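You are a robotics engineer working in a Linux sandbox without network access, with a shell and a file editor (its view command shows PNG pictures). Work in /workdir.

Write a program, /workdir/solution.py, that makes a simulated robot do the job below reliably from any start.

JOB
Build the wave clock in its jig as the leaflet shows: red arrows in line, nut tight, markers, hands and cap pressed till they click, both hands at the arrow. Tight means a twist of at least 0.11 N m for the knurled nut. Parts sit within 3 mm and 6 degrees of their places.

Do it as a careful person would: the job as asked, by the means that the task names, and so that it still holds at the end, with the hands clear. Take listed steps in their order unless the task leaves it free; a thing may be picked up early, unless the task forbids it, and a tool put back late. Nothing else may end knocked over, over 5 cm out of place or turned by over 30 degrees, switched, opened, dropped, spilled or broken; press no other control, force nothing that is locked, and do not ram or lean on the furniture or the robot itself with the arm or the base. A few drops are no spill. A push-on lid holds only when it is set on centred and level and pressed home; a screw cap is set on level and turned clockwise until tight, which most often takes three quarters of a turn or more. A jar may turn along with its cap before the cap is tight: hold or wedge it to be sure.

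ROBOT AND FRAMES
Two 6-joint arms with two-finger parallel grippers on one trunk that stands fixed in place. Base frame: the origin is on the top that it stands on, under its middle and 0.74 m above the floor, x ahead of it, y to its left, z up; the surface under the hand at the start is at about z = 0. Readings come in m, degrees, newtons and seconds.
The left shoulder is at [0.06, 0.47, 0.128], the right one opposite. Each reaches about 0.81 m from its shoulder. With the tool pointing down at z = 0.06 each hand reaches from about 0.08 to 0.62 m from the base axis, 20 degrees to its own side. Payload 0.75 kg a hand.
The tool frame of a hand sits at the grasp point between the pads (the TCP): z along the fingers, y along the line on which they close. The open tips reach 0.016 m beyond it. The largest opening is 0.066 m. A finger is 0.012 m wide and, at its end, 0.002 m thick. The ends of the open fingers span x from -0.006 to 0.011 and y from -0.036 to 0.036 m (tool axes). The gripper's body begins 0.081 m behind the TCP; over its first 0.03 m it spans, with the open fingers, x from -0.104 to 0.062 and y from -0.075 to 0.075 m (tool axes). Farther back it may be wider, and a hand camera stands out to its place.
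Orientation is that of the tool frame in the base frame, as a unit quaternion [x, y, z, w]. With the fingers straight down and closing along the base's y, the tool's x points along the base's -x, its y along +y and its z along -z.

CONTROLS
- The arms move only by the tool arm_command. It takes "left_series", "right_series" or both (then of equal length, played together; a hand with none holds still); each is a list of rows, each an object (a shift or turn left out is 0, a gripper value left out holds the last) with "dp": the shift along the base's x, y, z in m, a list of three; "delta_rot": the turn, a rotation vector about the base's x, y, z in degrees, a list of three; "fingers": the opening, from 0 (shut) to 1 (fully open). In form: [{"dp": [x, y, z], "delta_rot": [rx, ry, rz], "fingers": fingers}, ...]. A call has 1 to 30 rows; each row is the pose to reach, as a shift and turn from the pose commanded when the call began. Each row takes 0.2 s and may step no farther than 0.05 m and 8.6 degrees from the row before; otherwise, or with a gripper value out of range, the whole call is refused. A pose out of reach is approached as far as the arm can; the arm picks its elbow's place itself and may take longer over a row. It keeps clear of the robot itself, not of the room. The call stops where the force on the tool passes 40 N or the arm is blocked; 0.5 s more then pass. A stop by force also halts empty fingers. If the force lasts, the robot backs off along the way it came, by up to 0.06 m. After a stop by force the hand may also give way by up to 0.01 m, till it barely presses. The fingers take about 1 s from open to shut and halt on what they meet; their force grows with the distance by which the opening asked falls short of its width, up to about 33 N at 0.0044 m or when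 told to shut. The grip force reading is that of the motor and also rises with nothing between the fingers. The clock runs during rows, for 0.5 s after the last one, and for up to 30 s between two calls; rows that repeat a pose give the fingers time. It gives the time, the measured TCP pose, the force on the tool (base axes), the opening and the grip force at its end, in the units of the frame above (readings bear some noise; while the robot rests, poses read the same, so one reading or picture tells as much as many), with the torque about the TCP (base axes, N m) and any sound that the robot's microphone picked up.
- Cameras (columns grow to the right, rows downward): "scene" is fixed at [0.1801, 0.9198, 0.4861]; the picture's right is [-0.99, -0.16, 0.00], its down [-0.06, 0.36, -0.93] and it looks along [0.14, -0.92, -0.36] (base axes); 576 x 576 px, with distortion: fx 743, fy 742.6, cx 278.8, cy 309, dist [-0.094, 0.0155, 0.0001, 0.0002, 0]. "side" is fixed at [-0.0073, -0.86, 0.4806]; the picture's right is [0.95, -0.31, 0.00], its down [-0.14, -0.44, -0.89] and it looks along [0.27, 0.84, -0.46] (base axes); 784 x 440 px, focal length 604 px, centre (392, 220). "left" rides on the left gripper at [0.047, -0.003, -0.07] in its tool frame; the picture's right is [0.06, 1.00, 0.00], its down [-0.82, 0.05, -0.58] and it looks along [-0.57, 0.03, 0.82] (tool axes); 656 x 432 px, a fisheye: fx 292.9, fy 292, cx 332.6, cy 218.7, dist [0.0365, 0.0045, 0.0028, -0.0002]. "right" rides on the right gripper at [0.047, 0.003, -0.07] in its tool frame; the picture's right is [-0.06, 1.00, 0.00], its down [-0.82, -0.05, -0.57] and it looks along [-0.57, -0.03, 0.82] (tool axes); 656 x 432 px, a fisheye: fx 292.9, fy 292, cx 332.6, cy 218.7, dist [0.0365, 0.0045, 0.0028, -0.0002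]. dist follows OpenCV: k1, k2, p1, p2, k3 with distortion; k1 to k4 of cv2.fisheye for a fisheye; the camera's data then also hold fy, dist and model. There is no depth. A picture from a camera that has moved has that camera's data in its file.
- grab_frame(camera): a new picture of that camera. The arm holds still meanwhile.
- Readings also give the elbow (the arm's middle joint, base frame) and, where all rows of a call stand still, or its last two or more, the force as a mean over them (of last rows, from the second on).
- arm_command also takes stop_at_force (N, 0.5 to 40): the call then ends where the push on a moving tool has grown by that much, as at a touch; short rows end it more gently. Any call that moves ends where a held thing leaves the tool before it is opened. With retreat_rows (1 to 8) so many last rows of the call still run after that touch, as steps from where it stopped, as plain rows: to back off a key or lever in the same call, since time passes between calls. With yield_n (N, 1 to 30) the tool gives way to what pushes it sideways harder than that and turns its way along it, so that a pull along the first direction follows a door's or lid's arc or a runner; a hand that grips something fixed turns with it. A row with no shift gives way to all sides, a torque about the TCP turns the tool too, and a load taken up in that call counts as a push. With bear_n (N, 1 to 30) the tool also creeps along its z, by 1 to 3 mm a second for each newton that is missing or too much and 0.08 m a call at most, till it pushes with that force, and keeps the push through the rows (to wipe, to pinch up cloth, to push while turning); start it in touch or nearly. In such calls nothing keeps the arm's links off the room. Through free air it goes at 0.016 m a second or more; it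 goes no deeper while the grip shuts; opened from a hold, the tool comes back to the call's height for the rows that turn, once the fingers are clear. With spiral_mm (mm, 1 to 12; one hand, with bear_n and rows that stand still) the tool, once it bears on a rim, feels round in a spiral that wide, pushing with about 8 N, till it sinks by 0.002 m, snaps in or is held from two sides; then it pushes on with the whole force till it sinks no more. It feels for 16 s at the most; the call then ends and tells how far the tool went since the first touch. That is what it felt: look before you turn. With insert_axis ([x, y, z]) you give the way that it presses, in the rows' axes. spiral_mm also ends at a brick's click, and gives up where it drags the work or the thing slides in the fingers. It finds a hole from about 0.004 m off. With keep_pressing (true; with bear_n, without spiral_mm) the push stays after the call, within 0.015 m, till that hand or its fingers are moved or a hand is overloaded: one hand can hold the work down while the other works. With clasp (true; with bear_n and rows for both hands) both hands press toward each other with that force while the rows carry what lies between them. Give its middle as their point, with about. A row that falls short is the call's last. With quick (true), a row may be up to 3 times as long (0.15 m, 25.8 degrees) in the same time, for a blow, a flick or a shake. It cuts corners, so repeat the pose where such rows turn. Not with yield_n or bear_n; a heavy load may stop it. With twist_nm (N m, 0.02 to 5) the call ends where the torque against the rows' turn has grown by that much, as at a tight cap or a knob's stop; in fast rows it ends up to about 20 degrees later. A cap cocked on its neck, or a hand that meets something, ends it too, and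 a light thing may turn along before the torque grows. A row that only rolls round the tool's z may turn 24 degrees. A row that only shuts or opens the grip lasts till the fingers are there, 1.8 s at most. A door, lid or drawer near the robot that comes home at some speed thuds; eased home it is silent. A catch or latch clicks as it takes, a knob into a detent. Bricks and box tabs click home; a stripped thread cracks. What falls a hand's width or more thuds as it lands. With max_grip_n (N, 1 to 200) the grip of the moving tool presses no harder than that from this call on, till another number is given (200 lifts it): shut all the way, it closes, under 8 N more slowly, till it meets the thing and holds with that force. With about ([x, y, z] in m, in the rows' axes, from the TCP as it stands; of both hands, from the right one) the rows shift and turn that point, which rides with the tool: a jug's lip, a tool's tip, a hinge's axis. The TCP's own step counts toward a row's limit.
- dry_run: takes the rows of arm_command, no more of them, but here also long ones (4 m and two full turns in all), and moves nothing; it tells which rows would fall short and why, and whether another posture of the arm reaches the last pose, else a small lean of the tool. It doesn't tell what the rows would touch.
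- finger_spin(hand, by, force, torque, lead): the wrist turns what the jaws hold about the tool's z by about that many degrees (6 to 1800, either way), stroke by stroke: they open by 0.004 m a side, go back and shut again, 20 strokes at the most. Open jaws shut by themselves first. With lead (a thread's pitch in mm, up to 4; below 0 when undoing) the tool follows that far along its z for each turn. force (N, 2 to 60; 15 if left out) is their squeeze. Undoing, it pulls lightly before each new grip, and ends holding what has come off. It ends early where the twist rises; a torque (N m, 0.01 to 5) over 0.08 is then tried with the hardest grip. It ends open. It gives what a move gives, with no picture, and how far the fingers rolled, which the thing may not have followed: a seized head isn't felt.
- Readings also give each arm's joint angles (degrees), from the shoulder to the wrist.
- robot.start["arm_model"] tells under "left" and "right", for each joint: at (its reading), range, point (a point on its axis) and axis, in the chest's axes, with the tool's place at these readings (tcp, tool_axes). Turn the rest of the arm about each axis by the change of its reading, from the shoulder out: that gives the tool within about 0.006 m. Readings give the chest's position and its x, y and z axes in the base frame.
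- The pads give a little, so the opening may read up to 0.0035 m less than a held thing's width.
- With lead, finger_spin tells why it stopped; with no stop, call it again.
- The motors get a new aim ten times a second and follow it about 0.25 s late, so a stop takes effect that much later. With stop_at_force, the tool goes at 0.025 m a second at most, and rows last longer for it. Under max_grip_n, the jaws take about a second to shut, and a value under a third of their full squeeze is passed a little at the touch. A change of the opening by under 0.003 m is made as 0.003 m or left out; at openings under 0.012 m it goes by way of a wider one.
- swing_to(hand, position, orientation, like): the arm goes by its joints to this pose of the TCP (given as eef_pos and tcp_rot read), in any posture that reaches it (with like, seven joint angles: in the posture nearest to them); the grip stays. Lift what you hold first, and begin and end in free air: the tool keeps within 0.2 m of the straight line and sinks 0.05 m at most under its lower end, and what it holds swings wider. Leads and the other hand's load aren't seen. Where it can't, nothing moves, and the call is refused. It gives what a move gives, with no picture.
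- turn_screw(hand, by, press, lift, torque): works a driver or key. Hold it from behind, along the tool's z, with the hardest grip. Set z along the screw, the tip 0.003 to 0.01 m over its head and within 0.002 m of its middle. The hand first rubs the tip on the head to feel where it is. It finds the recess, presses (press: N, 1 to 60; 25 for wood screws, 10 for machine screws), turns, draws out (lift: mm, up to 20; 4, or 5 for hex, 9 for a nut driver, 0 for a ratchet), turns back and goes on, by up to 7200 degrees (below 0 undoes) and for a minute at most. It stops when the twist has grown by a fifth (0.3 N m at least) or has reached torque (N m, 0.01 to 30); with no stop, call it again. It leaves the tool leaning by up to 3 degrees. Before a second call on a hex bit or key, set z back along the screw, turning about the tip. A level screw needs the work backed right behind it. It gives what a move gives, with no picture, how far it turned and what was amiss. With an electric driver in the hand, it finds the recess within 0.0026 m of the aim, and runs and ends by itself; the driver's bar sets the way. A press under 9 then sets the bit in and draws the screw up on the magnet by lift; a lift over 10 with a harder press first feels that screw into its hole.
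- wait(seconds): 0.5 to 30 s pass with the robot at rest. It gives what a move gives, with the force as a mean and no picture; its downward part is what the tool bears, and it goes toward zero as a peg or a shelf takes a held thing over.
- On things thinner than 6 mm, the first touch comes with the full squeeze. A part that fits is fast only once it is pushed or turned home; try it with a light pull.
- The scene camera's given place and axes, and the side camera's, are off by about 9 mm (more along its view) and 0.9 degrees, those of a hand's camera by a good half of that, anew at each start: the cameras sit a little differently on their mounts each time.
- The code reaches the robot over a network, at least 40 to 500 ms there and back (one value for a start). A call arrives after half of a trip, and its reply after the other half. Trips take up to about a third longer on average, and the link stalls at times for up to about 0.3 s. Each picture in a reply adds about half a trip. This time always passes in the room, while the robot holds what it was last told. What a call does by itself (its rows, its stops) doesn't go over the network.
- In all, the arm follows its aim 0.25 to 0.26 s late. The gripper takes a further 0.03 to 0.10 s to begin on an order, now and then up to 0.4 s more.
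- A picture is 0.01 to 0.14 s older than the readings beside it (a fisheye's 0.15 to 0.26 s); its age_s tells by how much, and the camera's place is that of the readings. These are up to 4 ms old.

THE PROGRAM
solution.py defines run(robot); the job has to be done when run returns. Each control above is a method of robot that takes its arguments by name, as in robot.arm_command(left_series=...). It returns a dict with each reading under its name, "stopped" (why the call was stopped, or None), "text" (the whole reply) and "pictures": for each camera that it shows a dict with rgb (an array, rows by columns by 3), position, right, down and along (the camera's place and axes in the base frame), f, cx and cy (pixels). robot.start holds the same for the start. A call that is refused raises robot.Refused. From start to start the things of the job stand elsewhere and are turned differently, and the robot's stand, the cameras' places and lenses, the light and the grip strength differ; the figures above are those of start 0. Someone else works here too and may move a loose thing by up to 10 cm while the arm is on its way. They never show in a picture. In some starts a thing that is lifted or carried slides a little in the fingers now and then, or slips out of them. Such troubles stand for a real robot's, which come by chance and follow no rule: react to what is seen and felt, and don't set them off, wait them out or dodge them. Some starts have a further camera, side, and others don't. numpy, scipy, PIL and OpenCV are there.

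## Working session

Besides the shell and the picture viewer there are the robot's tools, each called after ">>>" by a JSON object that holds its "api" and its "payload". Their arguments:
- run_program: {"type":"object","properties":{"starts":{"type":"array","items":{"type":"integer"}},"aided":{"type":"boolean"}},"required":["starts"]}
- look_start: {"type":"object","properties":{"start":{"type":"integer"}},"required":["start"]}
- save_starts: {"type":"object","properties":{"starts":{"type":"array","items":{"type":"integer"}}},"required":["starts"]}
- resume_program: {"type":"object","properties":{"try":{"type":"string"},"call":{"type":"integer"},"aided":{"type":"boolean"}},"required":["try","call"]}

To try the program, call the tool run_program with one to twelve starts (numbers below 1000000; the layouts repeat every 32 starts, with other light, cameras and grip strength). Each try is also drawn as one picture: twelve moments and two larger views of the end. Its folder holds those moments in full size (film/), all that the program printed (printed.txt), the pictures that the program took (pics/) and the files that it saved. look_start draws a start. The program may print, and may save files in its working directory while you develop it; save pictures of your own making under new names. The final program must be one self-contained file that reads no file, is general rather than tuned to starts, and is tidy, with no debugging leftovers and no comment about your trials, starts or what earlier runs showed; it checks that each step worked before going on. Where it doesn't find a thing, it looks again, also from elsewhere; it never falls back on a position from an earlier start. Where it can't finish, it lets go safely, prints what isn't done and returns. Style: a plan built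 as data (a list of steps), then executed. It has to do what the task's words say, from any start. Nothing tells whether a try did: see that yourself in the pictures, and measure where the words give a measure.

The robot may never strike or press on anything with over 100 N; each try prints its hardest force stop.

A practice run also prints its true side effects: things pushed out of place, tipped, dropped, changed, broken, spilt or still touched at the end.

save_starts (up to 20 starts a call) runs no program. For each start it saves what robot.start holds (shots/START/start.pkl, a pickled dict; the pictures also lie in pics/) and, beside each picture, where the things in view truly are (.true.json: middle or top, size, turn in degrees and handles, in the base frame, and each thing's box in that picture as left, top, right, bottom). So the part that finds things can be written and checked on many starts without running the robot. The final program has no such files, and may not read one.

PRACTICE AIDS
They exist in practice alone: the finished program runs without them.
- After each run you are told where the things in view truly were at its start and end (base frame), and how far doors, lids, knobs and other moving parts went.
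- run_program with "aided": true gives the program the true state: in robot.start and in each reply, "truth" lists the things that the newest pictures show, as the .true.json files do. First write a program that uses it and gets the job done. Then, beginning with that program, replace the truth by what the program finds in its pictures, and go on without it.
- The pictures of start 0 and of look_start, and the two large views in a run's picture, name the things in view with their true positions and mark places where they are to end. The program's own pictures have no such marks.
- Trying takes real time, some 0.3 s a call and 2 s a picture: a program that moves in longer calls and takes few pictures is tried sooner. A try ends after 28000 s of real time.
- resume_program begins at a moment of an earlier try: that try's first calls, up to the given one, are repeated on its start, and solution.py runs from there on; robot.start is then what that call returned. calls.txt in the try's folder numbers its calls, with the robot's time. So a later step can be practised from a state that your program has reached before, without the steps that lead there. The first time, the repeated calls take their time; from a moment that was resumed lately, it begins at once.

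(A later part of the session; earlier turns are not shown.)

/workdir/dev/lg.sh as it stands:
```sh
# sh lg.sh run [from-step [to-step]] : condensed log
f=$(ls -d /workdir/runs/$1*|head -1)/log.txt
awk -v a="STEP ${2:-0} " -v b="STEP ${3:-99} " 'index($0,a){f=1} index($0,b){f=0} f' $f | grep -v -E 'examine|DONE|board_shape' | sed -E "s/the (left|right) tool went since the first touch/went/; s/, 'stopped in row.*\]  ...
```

>>> {"api": "run_program", "payload": {"starts": [34,52,47,49,41,62]}}

```text
start 34: the program ran to its end; ended at 2874 s after 1098 calls; force stops 0; side effects: none; picture: runs/039_start34/film.png
truly, at the start (base frame, m): clock movement middle [0.246, -0.394, 0.027], turned 149.0 degrees; poured clock dial middle [0.294, 0.398, 0.043], turned -117.0 degrees; rubber washer middle [0.372, -0.121, 0.018], turned -94.0 degrees; brass washer middle [0.368, -0.181, 0.017], turned -94.0 degrees; knurled nut middle [0.364, -0.241, 0.019], turned -94.0 degrees; large hour marker middle [0.149, -0.03, 0.008], turned 157.0 degrees; large hour marker middle [0.152, -0.13, 0.014], turned -97.0 degrees; large hour marker middle [0.147, -0.17, 0.014], turned -97.0 degrees; large hour marker middle [0.142, -0.209, 0.014], turned -97.0 degrees; small hour marker middle [0.145, 0.083, 0.008], turned -9.0 degrees; small hour marker middle [0.197, -0.096, 0.014], turned -94.0 degrees; small hour marker middle [0.187, -0.174, 0.014], turned -97.0 degrees; small hour marker middle [0.182, -0.214, 0.014], turned -97.0 degrees; small hour marker middle [0.305, 0.051, 0.014], turned 47.0 degrees; small hour marker middle [0.366, -0.045, 0.008], turned -56.0 degrees; small hour marker middle [0.226, -0.179, 0.014], turned -97.0 degrees
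truly, at the end (base frame, m): clock movement middle [0.312, 0.099, 0.057], turned -90.0 degrees; poured clock dial middle [0.301, 0.099, 0.052], turned -91.0 degrees; rubber washer middle [0.3, 0.099, 0.048], turned -56.0 degrees; brass washer middle [0.301, 0.099, 0.056], turned -57.0 degrees; knurled nut middle [0.301, 0.099, 0.059], turned -61.0 degrees; large hour marker middle [0.149, -0.03, 0.008], turned 157.0 degrees; large hour marker middle [0.152, -0.13, 0.014], turned -97.0 degrees; large hour marker middle [0.147, -0.17, 0.014], turned -97.0 degrees; large hour marker middle [0.142, -0.209, 0.014], turned -97.0 degrees; small hour marker middle [0.145, 0.083, 0.008], turned -9.0 degrees; small hour marker middle [0.197, -0.096, 0.014], turned -94.0 degrees; small hour marker middle [0.187, -0.174, 0.014], turned -97.0 degrees; small hour marker middle [0.182, -0.214, 0.014], turned -97.0 degrees; small hour marker middle [0.237, -0.1, 0.014], turned 55.0 degrees; small hour marker middle [0.366, -0.045, 0.008], turned -56.0 degrees; small hour marker middle [0.226, -0.179, 0.014], turned -97.0 degrees
#120 Setback: the right arm was stopped: stopped in row 11 (right hand): the held thing left the tool; the commanded pose is now the measured one.
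#607 Setback: the hour hand does not find its way in.
#619 Setback: the hour hand does not find its way in.
#854 Setback: the minute hand does not find its way in.
#867 Setback: the minute hand does not find its way in.
#903 Setback: the minute hand does not find its way in.
#915 Setback: the minute hand does not find its way in.
#1066 Setback: the minute hand is not seen in its place.
#1072 Setback: the minute hand is not seen in its place.
#1078 Setback: the minute hand is not seen in its place.
#1084 Setback: the minute hand is not seen in its place.
#1090 Setback: the minute hand is not seen in its place.
#1096 Setback: the minute hand is not seen in its place.
gave up at 28 clock looked over

start 52: the program ran to its end; ended at 2031 s after 773 calls; force stops 0; side effects: none; picture: runs/039_start52/film.png
truly, at the start (base frame, m): clock movement middle [0.05, -0.126, 0.027], turned -105.0 degrees; poured clock dial middle [0.353, 0.325, 0.043], turned -144.0 degrees; rubber washer middle [0.43, -0.163, 0.018], turned -93.0 degrees; brass washer middle [0.428, -0.223, 0.017], turned -93.0 degrees; knurled nut middle [0.425, -0.283, 0.019], turned -93.0 degrees; large hour marker middle [0.242, -0.117, 0.008], turned 44.0 degrees; large hour marker middle [0.133, -0.049, 0.008], turned -20.0 degrees; large hour marker middle [0.263, -0.224, 0.014], turned -89.0 degrees; large hour marker middle [0.263, -0.264, 0.014], turned -89.0 degrees; small hour marker middle [0.302, -0.144, 0.014], turned -89.0 degrees; small hour marker middle [0.302, -0.184, 0.014], turned -89.0 degrees; small hour marker middle [0.303, -0.224, 0.014], turned -89.0 degrees; small hour marker middle [0.303, -0.264, 0.014], turned -89.0 degrees; small hour marker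 middle [0.455, -0.046, 0.008], turned 6.0 degrees; small hour marker middle [0.342, -0.183, 0.014], turned -89.0 degrees; small hour marker middle [0.343, -0.223, 0.014], turned -89.0 degrees
truly, at the end (base frame, m): clock movement middle [0.3, 0.447, 0.035], turned -84.0 degrees; poured clock dial middle [0.29, 0.445, 0.029], turned -84.0 degrees; rubber washer middle [0.289, 0.444, 0.025], turned -48.0 degrees; brass washer middle [0.289, 0.446, 0.033], turned -46.0 degrees; knurled nut middle [0.289, 0.446, 0.036], turned -53.0 degrees; large hour marker middle [0.242, -0.117, 0.008], turned 44.0 degrees; large hour marker middle [0.133, -0.049, 0.008], turned -20.0 degrees; large hour marker middle [0.263, -0.224, 0.014], turned -89.0 degrees; large hour marker middle [0.263, -0.264, 0.014], turned -89.0 degrees; small hour marker middle [0.302, -0.144, 0.014], turned -89.0 degrees; small hour marker middle [0.302, -0.184, 0.014], turned -89.0 degrees; small hour marker middle [0.303, -0.224, 0.014], turned -89.0 degrees; small hour marker middle [0.303, -0.264, 0.014], turned -89.0 degrees; small hour marker middle [0.455, -0.046, 0.008], turned 6.0 degrees; small hour marker middle [0.342, -0.183, 0.014], turned -89.0 degrees; small hour marker middle [0.343, -0.223, 0.014], turned -89.0 degrees
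trial setback the hour hand is no longer where it was seen
#451 Setback: the hour hand is not seen on the shaft.
#455 Setback: the hour hand is not seen on the shaft.
#459 Setback: the hour hand is not seen on the shaft.
#463 Setback: the hour hand is not seen on the shaft.
#648 Setback: the minute hand does not find its way in.
#664 Setback: the minute hand does not find its way in.
#692 Setback: the minute hand does not find its way in.
#707 Setback: the minute hand does not find its way in.
#747 Setback: the minute hand does not find its way in.
#759 Setback: the minute hand does not find its way in.
gave up at 26 minute hand clicked on

start 47: the program ran to its end; ended at 1139 s after 467 calls; force stops 0; side effects: none; picture: runs/039_start47/film.png
truly, at the start (base frame, m): clock movement middle [0.099, -0.228, 0.027], turned -115.0 degrees; poured clock dial middle [0.306, 0.408, 0.043], turned -132.0 degrees; rubber washer middle [0.395, -0.126, 0.018], turned -92.0 degrees; brass washer middle [0.393, -0.186, 0.017], turned -92.0 degrees; knurled nut middle [0.391, -0.246, 0.019], turned -92.0 degrees; large hour marker middle [0.132, 0.077, 0.008], turned -88.0 degrees; large hour marker middle [0.098, 0.038, 0.008], turned -114.0 degrees; large hour marker middle [0.177, -0.143, 0.008], turned 3.0 degrees; large hour marker middle [0.171, -0.181, 0.008], turned 93.0 degrees; small hour marker middle [0.247, 0.13, 0.014], turned 73.0 degrees; small hour marker middle [0.18, 0.01, 0.008], turned -129.0 degrees; small hour marker middle [0.243, -0.163, 0.014], turned -101.0 degrees; small hour marker middle [0.235, -0.202, 0.014], turned -101.0 degrees; small hour marker middle [0.297, -0.092, 0.014], turned -101.0 degrees; small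 hour marker middle [0.29, -0.131, 0.014], turned -101.0 degrees; small hour marker middle [0.282, -0.171, 0.014], turned -101.0 degrees
truly, at the end (base frame, m): clock movement middle [0.311, 0.1, 0.057], turned -90.0 degrees; poured clock dial middle [0.3, 0.1, 0.052], turned -88.0 degrees; rubber washer middle [0.3, 0.1, 0.048], turned -48.0 degrees; brass washer middle [0.3, 0.1, 0.056], turned -94.0 degrees; knurled nut middle [0.3, 0.1, 0.059], turned -18.0 degrees; large hour marker middle [0.132, 0.077, 0.008], turned -88.0 degrees; large hour marker middle [0.098, 0.038, 0.008], turned -114.0 degrees; large hour marker middle [0.177, -0.143, 0.008], turned 3.0 degrees; large hour marker middle [0.171, -0.181, 0.008], turned 94.0 degrees; small hour marker middle [0.22, -0.077, 0.014], turned 1.0 degrees; small hour marker middle [0.18, 0.01, 0.008], turned -129.0 degrees; small hour marker middle [0.243, -0.163, 0.014], turned -101.0 degrees; small hour marker middle [0.235, -0.202, 0.014], turned -101.0 degrees; small hour marker middle [0.297, -0.092, 0.014], turned -101.0 degrees; small hour marker middle [0.29, -0.131, 0.014], turned -101.0 degrees; small hour marker middle [0.282, -0.171, 0.014], turned -101.0 degrees
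#390 Setback: the nut is not down on its washer.
#401 Setback: the fingers have lost the nut.
#414 Setback: the fingers have lost the nut.
#436 Setback: the nut is not down on its washer.
#449 Setback: the fingers have lost the nut.
#462 Setback: the fingers have lost the nut.
gave up at 12 nut tight

start 49: the program ran to its end; ended at 2176 s after 975 calls; force stops 0; side effects: none; picture: runs/039_start49/film.png
truly, at the start (base frame, m): clock movement middle [0.117, -0.201, 0.027], turned -147.0 degrees; poured clock dial middle [0.305, 0.325, 0.043], turned -134.0 degrees; rubber washer middle [0.401, -0.144, 0.018], turned -92.0 degrees; brass washer middle [0.399, -0.204, 0.017], turned -92.0 degrees; knurled nut middle [0.398, -0.264, 0.019], turned -92.0 degrees; large hour marker middle [0.129, -0.037, 0.008], turned -22.0 degrees; large hour marker middle [0.225, -0.162, 0.008], turned 14.0 degrees; large hour marker middle [0.252, -0.21, 0.014], turned -90.0 degrees; large hour marker middle [0.331, -0.347, 0.008], turned 136.0 degrees; small hour marker middle [0.214, -0.059, 0.008], turned 46.0 degrees; small hour marker middle [0.292, -0.17, 0.014], turned -90.0 degrees; small hour marker middle [0.292, -0.21, 0.014], turned -90.0 degrees; small hour marker middle [0.292, -0.25, 0.014], turned -90.0 degrees; small hour marker middle [0.332, -0.13, 0.014], turned -90.0 degrees; small hour marker middle [0.332, -0.17, 0.014], turned -90.0 degrees; small hour marker middle [0.332, -0.21, 0.014], turned -90.0 degrees
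truly, at the end (base frame, m): clock movement middle [0.362, 0.05, 0.057], turned -90.0 degrees; poured clock dial middle [0.351, 0.05, 0.052], turned -90.0 degrees; rubber washer middle [0.35, 0.05, 0.048], turned -59.0 degrees; brass washer middle [0.351, 0.051, 0.056], turned -43.0 degrees; knurled nut middle [0.351, 0.05, 0.059], turned -62.0 degrees; large hour marker middle [0.129, -0.037, 0.008], turned -22.0 degrees; large hour marker middle [0.225, -0.162, 0.008], turned 14.0 degrees; large hour marker middle [0.252, -0.21, 0.014], turned -90.0 degrees; large hour marker middle [0.331, -0.347, 0.008], turned 136.0 degrees; small hour marker middle [0.214, -0.059, 0.008], turned 46.0 degrees; small hour marker middle [0.292, -0.17, 0.014], turned -90.0 degrees; small hour marker middle [0.292, -0.21, 0.014], turned -90.0 degrees; small hour marker middle [0.292, -0.25, 0.014], turned -90.0 degrees; small hour marker middle [0.332, -0.13, 0.014], turned -90.0 degrees; small hour marker middle [0.332, -0.17, 0.014], turned -90.0 degrees; small hour marker middle [0.332, -0.21, 0.014], turned -90.0 degrees
#594 Setback: the hour hand does not find its way in.
#621 Setback: the hour hand does not find its way in.
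all done, call 972

start 41: the program ran to its end; ended at 1902 s after 905 calls; force stops 0; side effects: none; picture: runs/039_start41/film.png
truly, at the start (base frame, m): clock movement middle [0.232, -0.349, 0.027], turned -53.0 degrees; poured clock dial middle [0.28, 0.289, 0.043], turned -106.0 degrees; rubber washer middle [0.331, -0.125, 0.018], turned -93.0 degrees; brass washer middle [0.328, -0.185, 0.017], turned -93.0 degrees; knurled nut middle [0.325, -0.244, 0.019], turned -93.0 degrees; large hour marker middle [0.094, -0.094, 0.008], turned 155.0 degrees; large hour marker middle [0.112, -0.013, 0.008], turned -27.0 degrees; large hour marker middle [0.058, -0.242, 0.008], turned -75.0 degrees; large hour marker middle [0.099, -0.179, 0.008], turned -120.0 degrees; small hour marker middle [0.199, -0.133, 0.014], turned -85.0 degrees; small hour marker middle [0.202, -0.172, 0.014], turned -85.0 degrees; small hour marker middle [0.206, -0.212, 0.014], turned -85.0 degrees; small hour marker middle [0.209, -0.252, 0.014], turned -85.0 degrees; small hour marker middle [0.239, -0.129, 0.014], turned -85.0 degrees; small hour marker middle [0.242, -0.169, 0.014], turned -85.0 degrees; small hour marker middle [0.246, -0.209, 0.014], turned -85.0 degrees
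truly, at the end (base frame, m): clock movement middle [0.261, 0.049, 0.057], turned -90.0 degrees; poured clock dial middle [0.25, 0.049, 0.052], turned -89.0 degrees; rubber washer middle [0.25, 0.05, 0.048], turned -39.0 degrees; brass washer middle [0.25, 0.049, 0.056], turned -39.0 degrees; knurled nut middle [0.25, 0.049, 0.059], turned -48.0 degrees; large hour marker middle [0.094, -0.094, 0.008], turned 155.0 degrees; large hour marker middle [0.112, -0.013, 0.008], turned -27.0 degrees; large hour marker middle [0.058, -0.242, 0.008], turned -75.0 degrees; large hour marker middle [0.099, -0.179, 0.008], turned -120.0 degrees; small hour marker middle [0.199, -0.133, 0.014], turned -85.0 degrees; small hour marker middle [0.202, -0.172, 0.014], turned -85.0 degrees; small hour marker middle [0.206, -0.212, 0.014], turned -85.0 degrees; small hour marker middle [0.209, -0.252, 0.014], turned -85.0 degrees; small hour marker middle [0.239, -0.129, 0.014], turned -85.0 degrees; small hour marker middle [0.242, -0.169, 0.014], turned -85.0 degrees; small hour marker middle [0.246, -0.209, 0.014], turned -85.0 degrees
#159 Setback: the rubber washer does not sit on its seat.
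#169 Setback: the rubber washer does not sit on its seat.
#284 Setback: the brass washer does not sit on its seat.
#876 Setback: the red cap does not find its way in.
all done, call 903

start 62: the program ran to its end; ended at 1455 s after 601 calls; force stops 0; side effects: none; picture: runs/039_start62/film.png
truly, at the start (base frame, m): clock movement middle [0.236, -0.394, 0.027], turned 160.0 degrees; poured clock dial middle [0.301, 0.228, 0.043], turned -93.0 degrees; rubber washer middle [0.333, -0.181, 0.018], turned -85.0 degrees; brass washer middle [0.338, -0.24, 0.017], turned -85.0 degrees; knurled nut middle [0.344, -0.3, 0.019], turned -85.0 degrees; large hour marker middle [0.124, -0.069, 0.008], turned -107.0 degrees; large hour marker middle [0.044, -0.243, 0.008], turned -166.0 degrees; large hour marker middle [-0.021, -0.2, 0.008], turned -169.0 degrees; large hour marker middle [0.103, -0.258, 0.008], turned 152.0 degrees; small hour marker middle [0.192, -0.18, 0.014], turned -90.0 degrees; small hour marker middle [0.192, -0.22, 0.014], turned -90.0 degrees; small hour marker middle [0.192, -0.26, 0.014], turned -90.0 degrees; small hour marker middle [0.192, -0.3, 0.014], turned -90.0 degrees; small hour marker middle [0.232, -0.18, 0.014], turned -90.0 degrees; small hour marker middle [0.232, -0.22, 0.014], turned -90.0 degrees; small hour marker middle [0.232, -0.26, 0.014], turned -90.0 degrees
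truly, at the end (base frame, m): clock movement middle [0.26, -0.001, 0.057], turned -90.0 degrees; poured clock dial middle [0.249, -0.001, 0.052], turned -90.0 degrees; rubber washer middle [0.25, -0.001, 0.048], turned -52.0 degrees; brass washer middle [0.25, 0.0, 0.056], turned -57.0 degrees; knurled nut middle [0.249, -0.001, 0.059], turned -62.0 degrees; large hour marker middle [0.124, -0.069, 0.008], turned -107.0 degrees; large hour marker middle [0.044, -0.243, 0.008], turned -166.0 degrees; large hour marker middle [-0.021, -0.2, 0.008], turned -169.0 degrees; large hour marker middle [0.103, -0.258, 0.008], turned 152.0 degrees; small hour marker middle [0.192, -0.18, 0.014], turned -90.0 degrees; small hour marker middle [0.192, -0.22, 0.014], turned -90.0 degrees; small hour marker middle [0.192, -0.26, 0.014], turned -90.0 degrees; small hour marker middle [0.192, -0.3, 0.014], turned -90.0 degrees; small hour marker middle [0.232, -0.18, 0.014], turned -90.0 degrees; small hour marker middle [0.232, -0.22, 0.014], turned -90.0 degrees; small hour marker middle [0.232, -0.26, 0.014], turned -90.0 degrees
#542 Setback: the hour hand does not find its way in.
#560 Setback: the hour hand does not find its way in.
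#587 Setback: the hour hand lies where no hand can take it.
#591 Setback: the hour hand lies where no hand can take it.
#595 Setback: the hour hand lies where no hand can take it.
#599 Setback: the hour hand lies where no hand can take it.
gave up at 25 hour hand clicked on
```

```bash
cd /workdir; for s in 34 52 49 41 62; do echo == $s; grep -E "TRIAL hour|SNAPPED|trial set" runs/039_start$s/log.txt | sed -E 's/TRIAL hour //; s/ +/ /g' | cut -c1-200; done
```

```text
== 34
#499 left 2 2.5 top [0.6, 0.7, 25.1] down [0.9, -0.2, 8.7] push [0.9, -0.1, 8.7] sweeps 4 [0.9, 0.1, 8.7] [0.6, 0.2, 8.6] [0.4, -0.5, 8.7] [-0.4, 0.8, 5.1] IN w 0.0129
#505 left 3.5 2.5 top [-0.1, -0.9, 25.1] down [0.1, -0.4, 7.8] push [0.2, -0.3, 7.8] sweeps 1 [-0.9, 0.7, 4.9] IN w 0.0129
#511 left 2 4.5 top [0.1, 0.1, 24.5] down [-0.0, 0.1, 7.5] push [-0.1, 0.2, 7.5] sweeps 1 [-0.7, 1.1, 3.9] IN w 0.0129
#518 left 3.5 4.5 top [-0.2, 0.4, 24.4] down [-0.3, -0.2, 7.9] push [-0.4, -0.0, 7.9] sweeps 1 [-0.9, 0.7, 4.0] IN w 0.0129
#525 left 2 2.5 top [-0.2, -0.0, 24.8] down [-0.2, -0.1, 6.0] push [-0.6, 0.5, 6.1] sweeps 0 IN w 0.0129
#534 left 3.5 2.5 top [-1.0, -1.4, 26.1] down [-0.3, 0.2, 6.0] push [-0.6, 0.7, 6.1] sweeps 0 IN w 0.0129
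#539 left 2 4.5 top [-0.6, 0.3, 24.5] down [-0.2, -0.2, 5.9] push [-0.5, 0.4, 6.0] sweeps 0 IN w 0.0129
#544 left 3.5 4.5 top [0.1, -0.0, 25.7] down [-0.7, 0.7, 6.1] push [-0.6, 1.1, 6.2] sweeps 0 IN w 0.0129
#555 left 2 2.5 top [-0.3, -0.0, 25.1] down [-0.5, -0.4, 6.4] push [-0.6, -0.1, 6.4] sweeps 1 [0.1, 1.2, 6.3] IN w 0.0129
#560 left 3.5 2.5 top [-0.1, -0.1, 23.8] down [-0.2, -0.8, 6.2] push [-0.6, -0.0, 6.1] sweeps 0 IN w 0.0129
#566 left 2 4.5 top [-0.1, -0.3, 24.0] down [-0.4, -0.5, 6.3] push [-0.5, -0.1, 6.3] sweeps 1 [-0.5, 0.7, 6.3] IN w 0.0129
#571 left 3.5 4.5 top [0.6, 0.7, 24.6] down [0.4, 0.7, 4.7] push [0.3, 0.7, 5.0] sweeps 0 IN w 0.0129
#578 left 2 2.5 top [-1.2, -1.1, 25.0] down [-0.0, -1.7, 13.5] push [0.0, -1.7, 13.5] sweeps 0 OUT w 0.0129
#583 left 3.5 2.5 top [0.1, -0.5, 25.2] down [-0.0, -0.5, 5.2] push [-0.5, 0.3, 5.3] sweeps 0 IN w 0.0129
#587 left 2 4.5 top [-0.3, 0.3, 24.9] down [-0.1, 0.3, 5.2] push [-0.3, 1.3, 5.3] sweeps 0 IN w 0.0129
#594 left 3.5 4.5 top [0.9, -0.8, 23.9] down [1.5, -1.6, 12.5] push [1.5, -1.6, 12.5] sweeps 0 OUT w 0.0129
== 52
#395 trial setback the hour hand is no longer where it was seen
== 49
#423 left 2 2.5 top [0.3, 0.3, 24.2] down [0.8, -0.6, 17.6] push [0.8, -0.6, 17.6] sweeps 0 OUT w 0.0128
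#438 left 3.5 2.5 top [0.7, -0.6, 28.7] down [0.9, -0.1, 8.2] push [0.6, 0.4, 8.3] sweeps 6 [0.4, -0.5, 8.2] [0.8, -0.1, 8.2] [1.0, -0.5, 8.1] [1.2, -0.7, 7.9] [1.1, -0.4, 7.9] [0.4, 0.3, 8.1] OUT w 0
#448 left 2 4.5 top [0.5, 0.2, 26.0] down [0.5, -0.3, 7.9] push [0.5, -0.4, 7.8] sweeps 6 [0.5, -0.3, 7.9] [0.8, -0.2, 7.9] [0.9, -0.7, 7.8] [1.3, -0.3, 7.6] [1.3, -0.3, 7.7] [1.3, -0.3, 7.6] OUT w 0.
#462 left 3.5 4.5 top [-0.5, 0.0, 25.6] down [0.3, 1.6, 8.6] push [0.1, 1.5, 8.9] sweeps 6 [-0.3, 1.3, 7.6] [0.6, -0.9, 7.8] [-0.5, -0.7, 7.7] [1.0, -0.4, 7.6] [0.1, 1.5, 7.3] [-0.5, 0.6, 7.4] OUT w 0
#477 left 2 2.5 top [0.4, 0.2, 24.6] down [0.6, -0.6, 7.8] push [0.0, -0.1, 7.8] sweeps 6 [1.7, 0.9, 7.3] [1.4, 0.3, 7.3] [-0.2, -0.1, 7.6] [0.9, 1.2, 7.4] [0.9, 1.2, 7.5] [1.4, -0.0, 7.2] OUT w 0.012
#484 left 3.5 2.5 top [-0.1, 0.2, 25.4] down [0.4, -1.0, 15.9] push [0.4, -1.0, 15.9] sweeps 0 OUT w 0.012
#492 left 2 4.5 top [-0.6, 0.0, 24.5] down [0.4, -1.3, 15.9] push [0.4, -1.3, 15.9] sweeps 0 OUT w 0.012
#498 left 3.5 4.5 top [0.0, 0.1, 26.0] down [0.8, -1.2, 15.7] push [1.0, -0.8, 11.3] sweeps 0 OUT w 0.012
#509 left 2 2.5 top [-0.5, -0.9, 26.7] down [0.3, -1.9, 20.6] push [0.3, -2.0, 20.6] sweeps 0 OUT w 0.012
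#517 left 3.5 2.5 top [-0.5, -0.2, 25.4] down [-0.1, -0.8, 16.1] push [0.0, -0.8, 16.1] sweeps 0 OUT w 0.012
#526 left 2 4.5 top [-0.6, 0.4, 24.4] down [0.4, -0.9, 16.1] push [0.5, -1.0, 16.1] sweeps 0 OUT w 0.012
#535 left 3.5 4.5 top [1.0, -0.3, 25.5] down [1.5, -0.8, 15.7] push [1.5, -0.8, 15.7] sweeps 0 OUT w 0.012
#546 left 2 2.5 top [-0.6, -0.3, 26.2] down [0.1, -0.9, 16.5] push [0.1, -0.9, 16.5] sweeps 0 OUT w 0.012
#557 left 3.5 2.5 top [0.2, -0.3, 24.9] down [0.1, -0.3, 8.1] push [0.1, -0.3, 8.1] sweeps 3 [-0.6, 0.4, 7.3] [-0.2, 0.6, 7.9] [0.3, 1.1, 4.5] IN w 0.012
#564 left 2 4.5 top [0.1, 0.3, 23.6] down [0.4, -0.3, 7.6] push [0.3, 0.0, 7.7] sweeps 1 [-0.7, 2.1, 3.5] IN w 0.012
#573 left 3.5 4.5 top [0.9, 0.7, 22.4] down [1.4, -1.0, 15.9] push [1.3, -0.9, 15.9] sweeps 0 OUT w 0.012
== 41
#445 right 2 2.5 top [0.1, 0.5, 24.8] down [0.4, 0.8, 8.2] push [-0.2, -0.5, 8.4] sweeps 1 [-0.5, 0.4, 4.0] IN w 0.013
#454 right 3.5 2.5 top [0.6, -1.4, 24.7] down [1.4, 1.1, 16.8] push [1.4, 1.1, 16.8] sweeps 0 OUT w 0.013
#464 right 2 4.5 top [1.4, 0.1, 24.1] down [0.4, 0.4, 8.2] push [-0.2, -0.5, 8.4] sweeps 1 [-0.2, -0.7, 4.7] IN w 0.013
#470 right 3.5 4.5 top [-0.5, 0.2, 25.6] down [-0.7, -0.4, 9.2] push [-0.9, -1.1, 9.3] sweeps 1 [-1.3, -0.8, 3.8] IN w 0.013
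#482 right 2 2.5 top [0.1, 0.1, 25.4] down [0.4, 0.7, 7.7] push [-0.2, -0.5, 8.1] sweeps 1 [0.0, -0.5, 4.2] IN w 0.013
#489 right 3.5 2.5 top [0.1, 0.0, 24.0] down [0.4, 1.1, 7.8] push [-0.5, 0.7, 7.7] sweeps 2 [0.3, 1.2, 7.7] [-0.2, -0.3, 3.3] IN w 0.013
#500 right 2 4.5 top [-0.2, -0.1, 24.4] down [-0.8, 0.9, 7.8] push [-1.4, -0.1, 7.7] sweeps 2 [-1.9, 0.0, 7.9] [-0.8, -0.6, 5.0] IN w 0.013
#509 right 3.5 4.5 top [-1.1, -0.6, 24.8] down [-0.8, -0.5, 4.3] push [-0.8, -0.5, 6.1] sweeps 0 IN w 0.013
#521 right 2 2.5 top [-0.1, -0.3, 25.1] down [-0.2, 0.6, 8.0] push [-0.2, -0.5, 7.9] sweeps 2 [1.1, -1.1, 8.0] [0.2, -0.4, 5.0] IN w 0.013
#534 right 3.5 2.5 top [-0.1, -0.6, 23.5] down [-0.2, 0.3, 7.7] push [-0.3, -0.4, 8.0] sweeps 4 [-0.7, -0.1, 7.9] [-0.9, -0.6, 7.9] [1.4, -0.4, 7.8] [-1.1, -0.2, 3.9] IN w 0.013
#544 right 2 4.5 top [-0.8, -0.4, 26.3] down [0.2, 1.1, 7.8] push [0.1, 0.8, 7.8] sweeps 1 [-0.8, -0.2, 2.2] IN w 0.013
#553 right 3.5 4.5 top [0.9, 0.7, 23.6] down [1.0, 1.7, 16.3] push [1.0, 1.7, 16.3] sweeps 0 OUT w 0.013
#565 right 2 2.5 top [-1.2, -0.9, 27.1] down [-1.0, -0.4, 6.5] push [-1.0, -0.8, 7.6] sweeps 1 [-1.0, -0.6, 5.4] IN w 0.013
#575 right 3.5 2.5 top [-0.2, -0.2, 23.6] down [-0.9, -0.8, 8.2] push [-1.1, -1.4, 9.3] sweeps 2 [0.3, -0.7, 7.1] [-0.4, -0.6, 3.5] IN w 0.013
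#580 right 2 4.5 top [0.4, 0.1, 25.7] down [1.0, 2.3, 16.8] push [0.8, 2.2, 16.7] sweeps 0 OUT w 0.013
#595 right 3.5 4.5 top [1.6, 0.4, 25.1] down [1.3, 0.1, 8.5] push [0.9, -0.4, 8.5] sweeps 6 [0.6, -1.6, 8.3] [-0.6, -0.2, 8.3] [0.8, -1.6, 8.2] [-1.9, 1.1, 8.2] [0.5, -1.6, 8.3] [0.0, -0.7, 5.5] IN w 
== 62
#388 right 2 2.5 top [0.5, 0.7, 23.8] down [0.3, 1.0, 8.5] push [0.0, -0.3, 8.6] sweeps 1 [-0.4, -0.7, 3.1] IN w 0.013
#398 right 3.5 2.5 top [0.5, -1.3, 26.0] down [0.5, 0.1, 8.6] push [0.5, -0.0, 8.6] sweeps 1 [-1.0, -0.9, 2.8] IN w 0.013
#403 right 2 4.5 top [0.3, 0.3, 24.4] down [1.0, 1.8, 16.3] push [1.0, 1.8, 16.3] sweeps 0 OUT w 0.013
#409 right 3.5 4.5 top [-0.5, 0.2, 23.6] down [-0.5, 0.3, 5.7] push [-0.4, -0.4, 6.6] sweeps 1 [-0.5, -0.8, 1.8] IN w 0.013
#420 right 2 2.5 top [-0.7, -0.1, 24.9] down [0.0, -0.2, 5.1] push [-0.5, -0.8, 4.9] sweeps 0 IN w 0.013
#430 right 3.5 2.5 top [0.2, -0.7, 24.6] down [0.3, -0.1, 8.5] push [0.3, -0.1, 8.5] sweeps 1 [0.4, -0.9, 5.4] IN w 0.013
#439 right 2 4.5 top [0.3, 0.9, 24.6] down [1.0, 0.7, 14.1] push [1.0, 0.6, 14.1] sweeps 0 OUT w 0.013
#448 right 3.5 4.5 top [0.1, 0.2, 25.3] down [0.3, 0.6, 14.2] push [0.5, 0.6, 14.2] sweeps 0 OUT w 0.013
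#460 right 2 2.5 top [-0.3, -0.5, 24.6] down [-0.1, 0.4, 7.2] push [-0.2, 0.4, 7.1] sweeps 1 [-0.4, -0.6, 5.7] IN w 0.013
#470 right 3.5 2.5 top [0.1, -0.2, 25.3] down [0.0, 0.7, 7.3] push [-0.4, -0.7, 7.2] sweeps 1 [0.2, -0.8, 2.8] IN w 0.013
#475 right 2 4.5 top [0.1, -0.0, 24.7] down [0.9, 1.7, 15.4] push [1.0, 1.7, 15.4] sweeps 0 OUT w 0.0131
#484 right 3.5 4.5 top [0.5, 0.7, 24.4] down [0.8, 0.7, 5.9] push [0.5, -0.3, 7.2] sweeps 1 [0.6, -0.6, 2.9] IN w 0.013
#496 right 2 2.5 top [-1.1, -0.7, 25.5] down [-1.1, -1.3, 7.1] push [-1.1, -1.6, 9.0] sweeps 2 [-2.4, -1.2, 7.1] [-1.8, -0.6, 5.3] IN w 0.013
#508 right 3.5 2.5 top [-0.6, -0.9, 24.2] down [-0.2, 0.5, 6.3] push [-0.3, 0.2, 6.3] sweeps 3 [-0.0, -0.8, 7.3] [-0.8, -0.9, 6.3] [-0.1, -0.7, 5.0] IN w 0.013
#517 right 2 4.5 top [0.2, -0.2, 25.9] down [-0.3, 1.2, 6.8] push [-0.5, 0.1, 6.5] sweeps 2 [-0.2, -0.8, 6.4] [-0.8, 0.1, 3.4] IN w 0.013
#526 right 3.5 4.5 top [1.3, -0.7, 23.6] down [0.2, 1.1, 6.2] push [-0.1, -0.7, 6.2] sweeps 0 IN w 0.0124
```

```bash
cd /workdir; for s in 34 52 49 41; do echo == $s; grep -E "TRIAL (min|red)|SNAPPED|trial set" runs/039_start$s/log.txt | sed -E 's/TRIAL (minute|red) (left|right) //; s/ +/ /g; s/, /,/g; s/push \[[^]]*\] //; s/w 0.0/w/' | cut -c1-170; done
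```

```text
== 34
#701 2 2.5 top [-0.5,1.0,16.4] down [-0.1,-0.4,9.3] sweeps 4 [-0.0,-0.2,9.3] [0.1,-0.4,9.3] [0.1,-0.5,9.2] [-0.8,0.9,3.6] IN w129
#707 3.5 2.5 top [0.3,0.2,15.9] down [1.7,-1.7,12.6] sweeps 0 OUT w129
#716 2 4.5 top [0.5,-1.3,16.5] down [0.8,-1.8,12.7] sweeps 0 OUT w129
#725 3.5 4.5 top [0.2,-0.0,16.1] down [-0.1,0.4,5.4] sweeps 1 [-0.8,1.0,4.0] IN w129
#739 2 2.5 top [-1.4,0.3,16.5] down [-0.6,-0.9,8.2] sweeps 3 [-0.5,-0.9,8.2] [-0.0,-1.8,8.0] [-0.7,0.5,4.7] IN w129
#744 3.5 2.5 top [0.2,-0.6,16.5] down [1.2,-2.0,12.1] sweeps 0 OUT w129
#755 2 4.5 top [-0.1,0.2,16.5] down [0.5,-0.5,7.8] sweeps 5 [0.5,-0.3,7.8] [0.6,-0.4,7.8] [0.6,-0.6,7.7] [1.2,-0.2,7.7] [-0.6,0.7,3.5] IN w129
#766 3.5 4.5 top [0.5,0.3,16.5] down [1.7,-0.6,10.4] sweeps 2 [-0.7,0.9,6.0] [0.2,0.7,3.2] IN w122
#775 2 2.5 top [0.5,0.7,16.6] down [0.4,0.3,4.1] sweeps 0 IN w122
#786 3.5 2.5 top [0.2,-0.1,15.5] down [0.6,-1.2,9.9] sweeps 2 [-0.9,0.7,6.1] [0.3,-0.8,5.8] IN w122
#795 2 4.5 top [0.0,-0.5,16.4] down [0.2,-0.9,5.8] sweeps 0 IN w122
#804 3.5 4.5 top [0.9,-0.3,16.3] down [0.2,-0.2,3.6] sweeps 0 IN w122
#814 2 2.5 top [0.1,-0.2,16.5] down [0.2,-1.1,12.6] sweeps 0 OUT w122
#823 3.5 2.5 top [-0.8,-0.4,16.2] down [-0.0,-1.4,12.6] sweeps 0 OUT w122
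#831 2 4.5 top [-0.1,0.1,16.2] down [0.0,-0.2,8.1] sweeps 1 [-0.2,0.8,4.0] IN w122
#840 3.5 4.5 top [-0.8,-1.1,16.8] down [-0.4,-2.0,12.5] sweeps 0 OUT w122
#987 2 2.5 top [0.2,-0.4,7.5] down [0.7,-0.1,4.8] sweeps 0 OUT w108
#993 3.5 2.5 top [0.3,-0.0,7.6] down [-0.0,1.2,4.5] sweeps 0 OUT w108
#1000 2 4.5 top [-0.6,0.4,8.1] down [-0.4,-0.0,1.7] sweeps 0 OUT w108
#1009 3.5 4.5 top [0.1,0.1,7.9] down [0.9,1.0,4.7] sweeps 0 OUT w108
#1020 2 2.5 top [-0.2,1.0,9.8] down [-0.2,0.6,1.8] sweeps 0 OUT w108
#1026 3.5 2.5 top [-0.1,0.7,9.4] down [-0.0,0.8,2.8] sweeps 0 OUT w108
#1035 2 4.5 top [0.3,-1.3,7.6] down [0.3,-0.5,4.8] sweeps 0 OUT w108
#1040 3.5 4.5 top [-0.1,-0.4,9.3] down [-0.4,0.4,2.6] sweeps 0 OUT w108
== 52
#395 trial setback the hour hand is no longer where it was seen
#503 2 2.5 top [0.5,0.5,16.3] down [0.8,0.1,4.4] sweeps 0 IN w127
#513 3.5 2.5 top [0.5,-0.3,16.7] down [0.3,-0.2,5.9] sweeps 1 [0.3,0.7,4.3] IN w127
#522 2 4.5 top [1.3,0.3,16.5] down [0.8,-0.4,4.6] sweeps 0 IN w127
#531 3.5 4.5 top [-0.0,-0.2,16.8] down [-0.5,0.7,5.1] sweeps 0 IN w127
#538 2 2.5 top [0.1,0.2,16.8] down [0.3,0.4,5.3] sweeps 0 IN w127
#544 3.5 2.5 top [0.2,0.0,16.9] down [0.4,0.6,5.0] sweeps 0 IN w127
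#551 2 4.5 top [-0.2,-0.2,16.8] down [-0.3,0.0,1.8] sweeps 0 IN w127
#560 3.5 4.5 top [-0.8,0.6,16.8] down [0.2,-0.3,5.1] sweeps 0 IN w127
#571 2 2.5 top [0.4,-0.3,17.1] down [0.6,-0.6,5.7] sweeps 0 IN w127
#581 3.5 2.5 top [-1.1,-0.1,16.6] down [-0.6,-0.4,6.6] sweeps 1 [-1.3,0.7,4.6] IN w127
#590 2 4.5 top [0.2,-1.0,16.5] down [1.2,-0.4,4.6] sweeps 0 IN w127
#596 3.5 4.5 top [0.4,0.7,16.9] down [0.9,0.1,4.7] sweeps 0 IN w127
#607 2 2.5 top [-1.0,-0.1,16.6] down [-1.8,-0.4,4.1] sweeps 0 IN w127
#616 3.5 2.5 top [0.0,-0.6,15.4] down [-0.2,0.2,5.4] sweeps 0 IN w127
#625 2 4.5 top [0.4,0.4,18.3] down [0.7,-0.3,5.3] sweeps 0 IN w127
#634 3.5 4.5 top [1.0,-0.9,17.4] down [0.5,-0.3,3.3] sweeps 0 IN w127
== 49
#698 2 2.5 top [-0.3,1.0,16.8] down [-0.5,1.0,9.7] sweeps 2 [-1.8,0.3,6.1] [-0.8,0.3,3.8] IN w128
#706 3.5 2.5 top [0.2,0.2,16.2] down [0.1,0.8,9.7] sweeps 2 [-1.0,-1.2,8.0] [-0.9,0.3,3.0] IN w128
#715 2 4.5 top [-0.3,-0.2,18.4] down [1.2,-1.4,14.0] sweeps 0 OUT w128
#721 3.5 4.5 top [0.2,-0.1,15.9] down [0.9,-0.9,14.1] sweeps 0 OUT w128
#735 2 2.5 top [-1.2,0.4,17.7] down [-0.7,-0.8,9.9] sweeps 3 [-1.0,-0.3,6.7] [-1.7,0.5,6.1] [-1.7,0.4,4.4] IN w128
#744 3.5 2.5 top [0.6,-1.1,15.6] down [1.6,-2.4,14.0] sweeps 0 OUT w128
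#751 2 4.5 top [-0.4,0.1,17.5] down [1.0,-1.9,14.0] sweeps 0 OUT w128
#760 3.5 4.5 top [0.0,-1.1,19.5] down [0.5,-1.1,13.3] sweeps 0 OUT w128
#771 2 2.5 top [0.4,0.6,16.9] down [0.9,-0.6,7.7] sweeps 1 [-0.5,0.5,3.0] IN w128
#783 3.5 2.5 top [0.4,-0.6,17.4] down [0.4,-0.8,12.2] sweeps 3 [-1.0,-1.8,7.8] [-0.2,-1.9,7.4] [-0.4,0.4,3.0] IN w128
#790 2 4.5 top [0.2,0.0,15.5] down [0.6,-0.5,7.4] sweeps 1 [-0.5,0.4,2.2] IN w128
#798 3.5 4.5 top [0.3,-0.3,16.4] down [0.4,-0.4,3.2] sweeps 0 IN w128
#809 2 2.5 top [0.9,-0.3,16.6] down [1.0,-0.9,13.4] sweeps 0 OUT w128
#819 3.5 2.5 top [-1.1,-0.2,17.3] down [0.1,-1.6,8.6] sweeps 1 [-0.7,0.5,3.6] IN w128
#824 2 4.5 top [-0.3,0.0,16.1] down [0.4,-1.1,8.7] sweeps 1 [-0.8,0.3,1.9] IN w128
#833 3.5 4.5 top [-0.5,-0.3,15.6] down [-0.5,-0.4,5.0] sweeps 0 IN w128
#873 2 2.5 top [-0.3,-0.9,6.4] down [-0.3,-0.2,1.9] sweeps 0 OUT w112
#880 3.5 2.5 top [0.5,0.1,8.1] down [0.7,1.7,5.4] sweeps 0 OUT w112
#889 2 4.5 top [-0.1,1.8,12.1] down [0.2,1.1,5.0] sweeps 0 OUT w112
#898 3.5 4.5 top [0.4,-1.9,5.1] down [2.1,0.5,5.0] sweeps 0 OUT w112
#905 2 2.5 top [-0.4,0.2,8.9] down [-0.3,0.6,2.2] sweeps 0 IN w112
#914 3.5 2.5 top [0.7,1.0,9.6] down [-0.1,0.7,3.1] sweeps 0 OUT w112
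#923 2 4.5 top [0.5,-0.8,10.3] down [0.5,-0.2,5.1] sweeps 0 OUT w112
#932 3.5 4.5 top [-0.8,0.8,9.2] down [-0.5,1.6,5.1] sweeps 0 OUT w112
== 41
#636 2 2.5 top [-0.4,1.3,16.7] down [-0.3,2.1,14.2] sweeps 1 [-0.2,-0.1,3.1] IN w13
#645 3.5 2.5 top [0.8,-0.7,17.4] down [1.4,1.6,14.3] sweeps 0 OUT w13
#655 2 4.5 top [-0.2,-1.8,16.3] down [-0.1,0.3,9.6] sweeps 1 [-1.3,-0.3,3.1] IN w13
#664 3.5 4.5 top [0.3,-0.3,15.7] down [1.2,2.2,14.0] sweeps 0 OUT w13
#675 2 2.5 top [-0.4,0.3,16.9] down [-0.2,0.8,10.8] sweeps 0 OUT w13
#681 3.5 2.5 top [-0.0,-0.8,16.0] down [0.8,1.1,15.1] sweeps 0 OUT w13
#686 2 4.5 top [-0.2,-0.3,17.4] down [0.9,2.3,10.7] sweeps 0 OUT w13
#695 3.5 4.5 top [0.6,0.7,16.2] down [0.2,-0.2,3.7] sweeps 0 IN w13
#706 2 2.5 top [0.7,-0.1,15.7] down [0.8,0.9,11.0] sweeps 0 OUT w13
#712 3.5 2.5 top [-0.0,-0.6,15.9] down [0.3,0.9,11.1] sweeps 0 OUT w13
#722 2 4.5 top [0.8,-0.3,16.3] down [0.5,0.2,11.0] sweeps 1 [0.3,-0.7,3.8] IN w13
#732 3.5 4.5 top [0.7,-1.2,15.4] down [0.5,-0.6,5.7] sweeps 1 [1.3,-0.6,4.0] IN w13
#743 2 2.5 top [0.5,0.4,16.8] down [0.5,1.0,15.7] sweeps 0 OUT w13
#752 3.5 2.5 top [-0.5,-0.8,18.9] down [-0.1,0.7,11.8] sweeps 0 OUT w13
#761 2 4.5 top [0.1,-0.2,15.0] down [0.1,0.9,11.9] sweeps 0 OUT w13
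#767 3.5 4.5 top [-0.4,-0.9,15.2] down [-0.1,0.6,11.5] sweeps 0 OUT w13
#805 2 2.5 top [0.6,0.1,9.4] down [0.6,0.7,5.1] sweeps 0 OUT w11
#814 3.5 2.5 top [0.7,1.2,6.7] down [0.1,-0.3,5.2] sweeps 0 OUT w11
#821 2 4.5 top [-0.9,0.4,9.1] down [-0.4,2.0,5.3] sweeps 0 OUT w11
#828 3.5 4.5 top [0.5,-0.4,7.7] down [1.3,0.9,5.3] sweeps 0 OUT w11
#839 2 2.5 top [-0.6,-0.6,8.2] down [0.0,1.8,5.2] sweeps 0 OUT w11
#846 3.5 2.5 top [0.3,0.7,9.2] down [0.7,1.8,5.5] sweeps 0 OUT w11
#852 2 4.5 top [-0.1,-0.9,8.9] down [-0.5,-0.1,2.2] sweeps 0 OUT w11
#861 3.5 4.5 top [0.3,0.7,8.0] down [0.4,1.1,5.4] sweeps 0 OUT w11
```

```bash
cd /workdir/dev; W=190 sh lg.sh 039_start52 25 26 | grep -v -E 'fit take|take w' | awk '!(/before/ && prev ~ /spiral/) {print} {prev=$0}' | head -60
```

```text
#369 STEP 25 hour hand clicked on
#374 plan_move hour hand [479.9 -277.1 16.1] yaw-92.3 tilt0.2 dial NONE
#374 plan_move hour hand [479.9 -277.1 16.1] yaw-92.3 tilt0.2 right gripyaw [1.0 -0.0 -0.09] lean 5/5 depth 2.5 to table [115.0 75.0 0.3] yaw-90.0 tilt0.0 q [ 21. 27. 90. 9. 64. -64.] [82. 4
#383 fit measure_load hour hand d [-0.2 -0.1 0.3] [ 0.1 -1.7 -1.1] sup 0.93/137 -> [-0.2 -0.1 0.3]
#385 let_go [114.3 74.7 0.4] yaw-89.9 tilt0.2 miss [-0.8 -0.3 0.1]
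#393 plan_move hour hand [114.2 74.7 0.3] yaw-89.8 tilt0.2 left gripyaw [-1.0 0.0 0.0] lean 0/0 depth 2.5 to dial [352.7 52.4 63.7] yaw-0.3 tilt0.0 q [ 82. 19. 107. 4. 53. -3.] [54. 33. 69. 
#395 trial setback the hour hand is no longer where it was seen
#412 plan_move hour hand [84.7 134.9 0.0] yaw-92.8 tilt0.1 left gripyaw [-1.0 0.0 0.0] lean 0/0 depth 2.5 to dial [352.7 52.4 63.7] yaw-0.3 tilt0.0 q [ 86. 9. 121. 4. 48. -2.] [54. 33. 69. 4
#421 fit measure_load hour hand d [-0.1 0.1 0.2] [ 0. -0.7 -0.3] sup 0.90/95 -> [-0.1 0.1 0.2]
#421 fit refit dial_shape d [-0.4 0.4 0.6] [0. 0. 0.1] sup 0.85/96 -> [352.2 52.8 55.6] yaw-0.7 tilt0.0
#425 before [-0.6 0.6 13.5] [0.3 0.1 0.3] F [-4.1 6.6 -1.2] w 0.0127
#426 NOTE left None ['went: [0.0 -0.0001 0.0]'] at [355.1 51.1 89.0] w 0.0127
#426 spiral [0.2 -1.6 8.6] [-0.6 -0.5 -0.9] F [-7.4 9.5 9.6] w 0.0127
#427 NOTE left None ['went: [-0.0001 0.0002 0.0]'] at [355.1 51.3 89.1] w 0.0127
#427 spiral [0.2 -1.4 8.8] [-1. -0.7 -0.7] F [-0.8 1.1 8.4] w 0.0127
#428 NOTE left None ['went: [0.0 0.0 -0.0001]'] at [355.1 51.2 89.0] w 0.0127
#428 spiral [0.2 -1.4 8.6] [-0.2 -0.4 -1.5] F [-4.6 9.3 11.4] w 0.0127
#429 push12 [1.0 -1.5 5.1] [-0.4 -0.5 0.9] F [-4.2 8.7 28.5] w 0.0127
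#430 push3 [1.2 -1.5 5.0] [ 0. -0.1 0.8] F [-8. 13.7 15. ] w 0.0127
#431 fit measure_load hour hand d [0.0 0.1 1.6] [-0.2 2.8 -3.1] sup 0.76/59 -> [0.0 0.1 1.6]
#431 let_go [353.5 51.4 70.3] yaw-2.5 tilt2.6 miss [1.9 -1.4 6.5]
#442 push12 at [353.3 53.0 77.1] F [-0.5 -1.2 14.3]
#443 push20 at [353.2 52.7 72.9] F [ 4.1 -5.8 18.7]
#444 NOTE left None ['heard: snap'] at [353.8 52.5 78.2] w 0.0124
#444 push26 at [350.4 52.7 62.7] F [ 5.4 -7.8 15.4]
#445 push0 at [350.5 53.0 63.2] F [ 2. -3.9 -8. ]
#446 press height -9.1
#451 fit refit dial_shape d [1.2 0.2 -0.0] [0. 0. 0.7] sup 0.05/17 -> [353.4 52.9 55.0] yaw-0.0 tilt0.0
#451 fit refit dial_shape d [0.8 0.9 0.0] [ 0. -0. -0.9] sup 0.05/15 -> [353.1 53.7 55.0] yaw1.3 tilt0.0
#451 fit refit dial_shape d [-0.2 1.2 0.1] [-0. -0. 0.3] sup 0.05/17 -> [352.1 54.0 55.1] yaw-3.4 tilt0.0
#451 fit refit dial_shape d [0.8 0.9 0.0] [ 0. -0. -0.9] sup 0.04/14 -> [353.0 53.6 55.0] yaw4.4 tilt0.0
#451 fit refit dial_shape d [0.8 0.1 0.1] [-0. 0. 0.6] sup 0.04/14 -> [353.1 52.9 55.1] yaw-6.1 tilt0.0
#451 fit refit dial_shape d [0.6 0.6 0.1] [ 0. -0. -1.] sup 0.04/15 -> [352.8 53.4 55.1] yaw7.2 tilt0.0
#451 fit refit dial_shape d [0.8 -1.1 -0.1] [-0. 0. 1.5] sup 0.05/15 -> [353.0 51.7 54.9] yaw-8.3 tilt0.0
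#451 see hour hand d [0.9 0.7 5.9] [353.1 53.5 69.6] yaw-0.8 tilt0.5 sup 0.28/63 dial [352.2 52.8 55.0] yaw-0.7 tilt0.0 jig yaw 0.3
#451 PRINT Setback: the hour hand is not seen on the shaft.
#451 RECOVER
#455 fit refit dial_shape d [1.6 0.1 -0.0] [-0. 0. 0.5] sup 0.05/17 -> [353.8 52.9 55.0] yaw-0.3 tilt0.0
#455 fit refit dial_shape d [0.7 1.0 0.0] [ 0. -0. -1.1] sup 0.04/12 -> [353.0 53.7 55.0] yaw1.1 tilt0.0
#455 fit refit dial_shape d [0.5 0.7 0.1] [-0. 0. 0.3] sup 0.05/17 -> [352.8 53.5 55.1] yaw-3.4 tilt0.0
#455 fit refit dial_shape d [0.9 -0.2 0.0] [ 0. -0. -0.5] sup 0.03/12 -> [353.1 52.5 55.0] yaw4.7 tilt0.0
#455 fit refit dial_shape d [0.7 0.3 -0.0] [-0. -0. 1.] sup 0.04/14 -> [352.9 53.1 55.0] yaw-5.8 tilt0.0
#455 fit refit dial_shape d [0.6 0.7 0.1] [ 0. -0. -1.1] sup 0.04/14 -> [352.8 53.5 55.1] yaw7.2 tilt0.0
#455 fit refit dial_shape d [-0.5 -0.3 0.1] [-0. -0. 0.7] sup 0.04/14 -> [351.7 52.4 55.1] yaw-9.0 tilt0.0
#455 see hour hand d [0.5 -0.6 9.9] [352.8 52.2 73.6] yaw-18.6 tilt0.2 sup 0.26/63 dial [352.2 52.8 55.0] yaw-0.7 tilt0.0 jig yaw 0.3
#455 PRINT Setback: the hour hand is not seen on the shaft.
#455 RECOVER
#459 fit refit dial_shape d [1.6 -0.2 0.0] [-0. -0. 0.8] sup 0.05/15 -> [353.8 52.6 55.0] yaw0.1 tilt0.0
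#459 fit refit dial_shape d [1.6 -0.1 0.1] [-0. -0. 0.1] sup 0.03/11 -> [353.8 52.6 55.1] yaw2.4 tilt0.0
#459 fit refit dial_shape d [0.5 1.3 0.2] [ 0. -0. -0.] sup 0.05/15 -> [352.7 54.1 55.2] yaw-3.7 tilt0.0
#459 fit refit dial_shape d [1.5 0.0 0.1] [ 0. -0. -0.6] sup 0.03/11 -> [353.7 52.8 55.1] yaw4.7 tilt0.0
#459 fit refit dial_shape d [1.3 -0.7 0.0] [-0. -0. 0.5] sup 0.04/13 -> [353.5 52.0 55.0] yaw-6.3 tilt0.0
#459 fit refit dial_shape d [1.1 1.2 0.1] [ 0. -0. -1.2] sup 0.03/12 -> [353.3 54.0 55.1] yaw7.1 tilt0.0
#459 fit refit dial_shape d [0.7 -0.5 0.1] [ 0. -0. 1.5] sup 0.04/13 -> [353.0 52.2 55.1] yaw-8.3 tilt0.0
#459 see hour hand d [0.0 1.2 7.5] [352.2 53.9 71.2] yaw-15.3 tilt0.2 sup 0.28/66 dial [352.2 52.8 55.0] yaw-0.7 tilt0.0 jig yaw 0.3
#459 PRINT Setback: the hour hand is not seen on the shaft.
#459 RECOVER
#463 fit refit dial_shape d [2.0 0.3 0.0] [ 0. -0. 0.7] sup 0.06/18 -> [354.2 53.1 55.0] yaw-0.0 tilt0.0
#463 fit refit dial_shape d [1.2 1.0 0.1] [ 0. -0. -0.8] sup 0.03/11 -> [353.5 53.7 55.1] yaw1.5 tilt0.0
#463 fit refit dial_shape d [0.8 1.5 0.2] [-0. -0. 0.] sup 0.04/14 -> [353.1 54.3 55.2] yaw-3.7 tilt0.0
```

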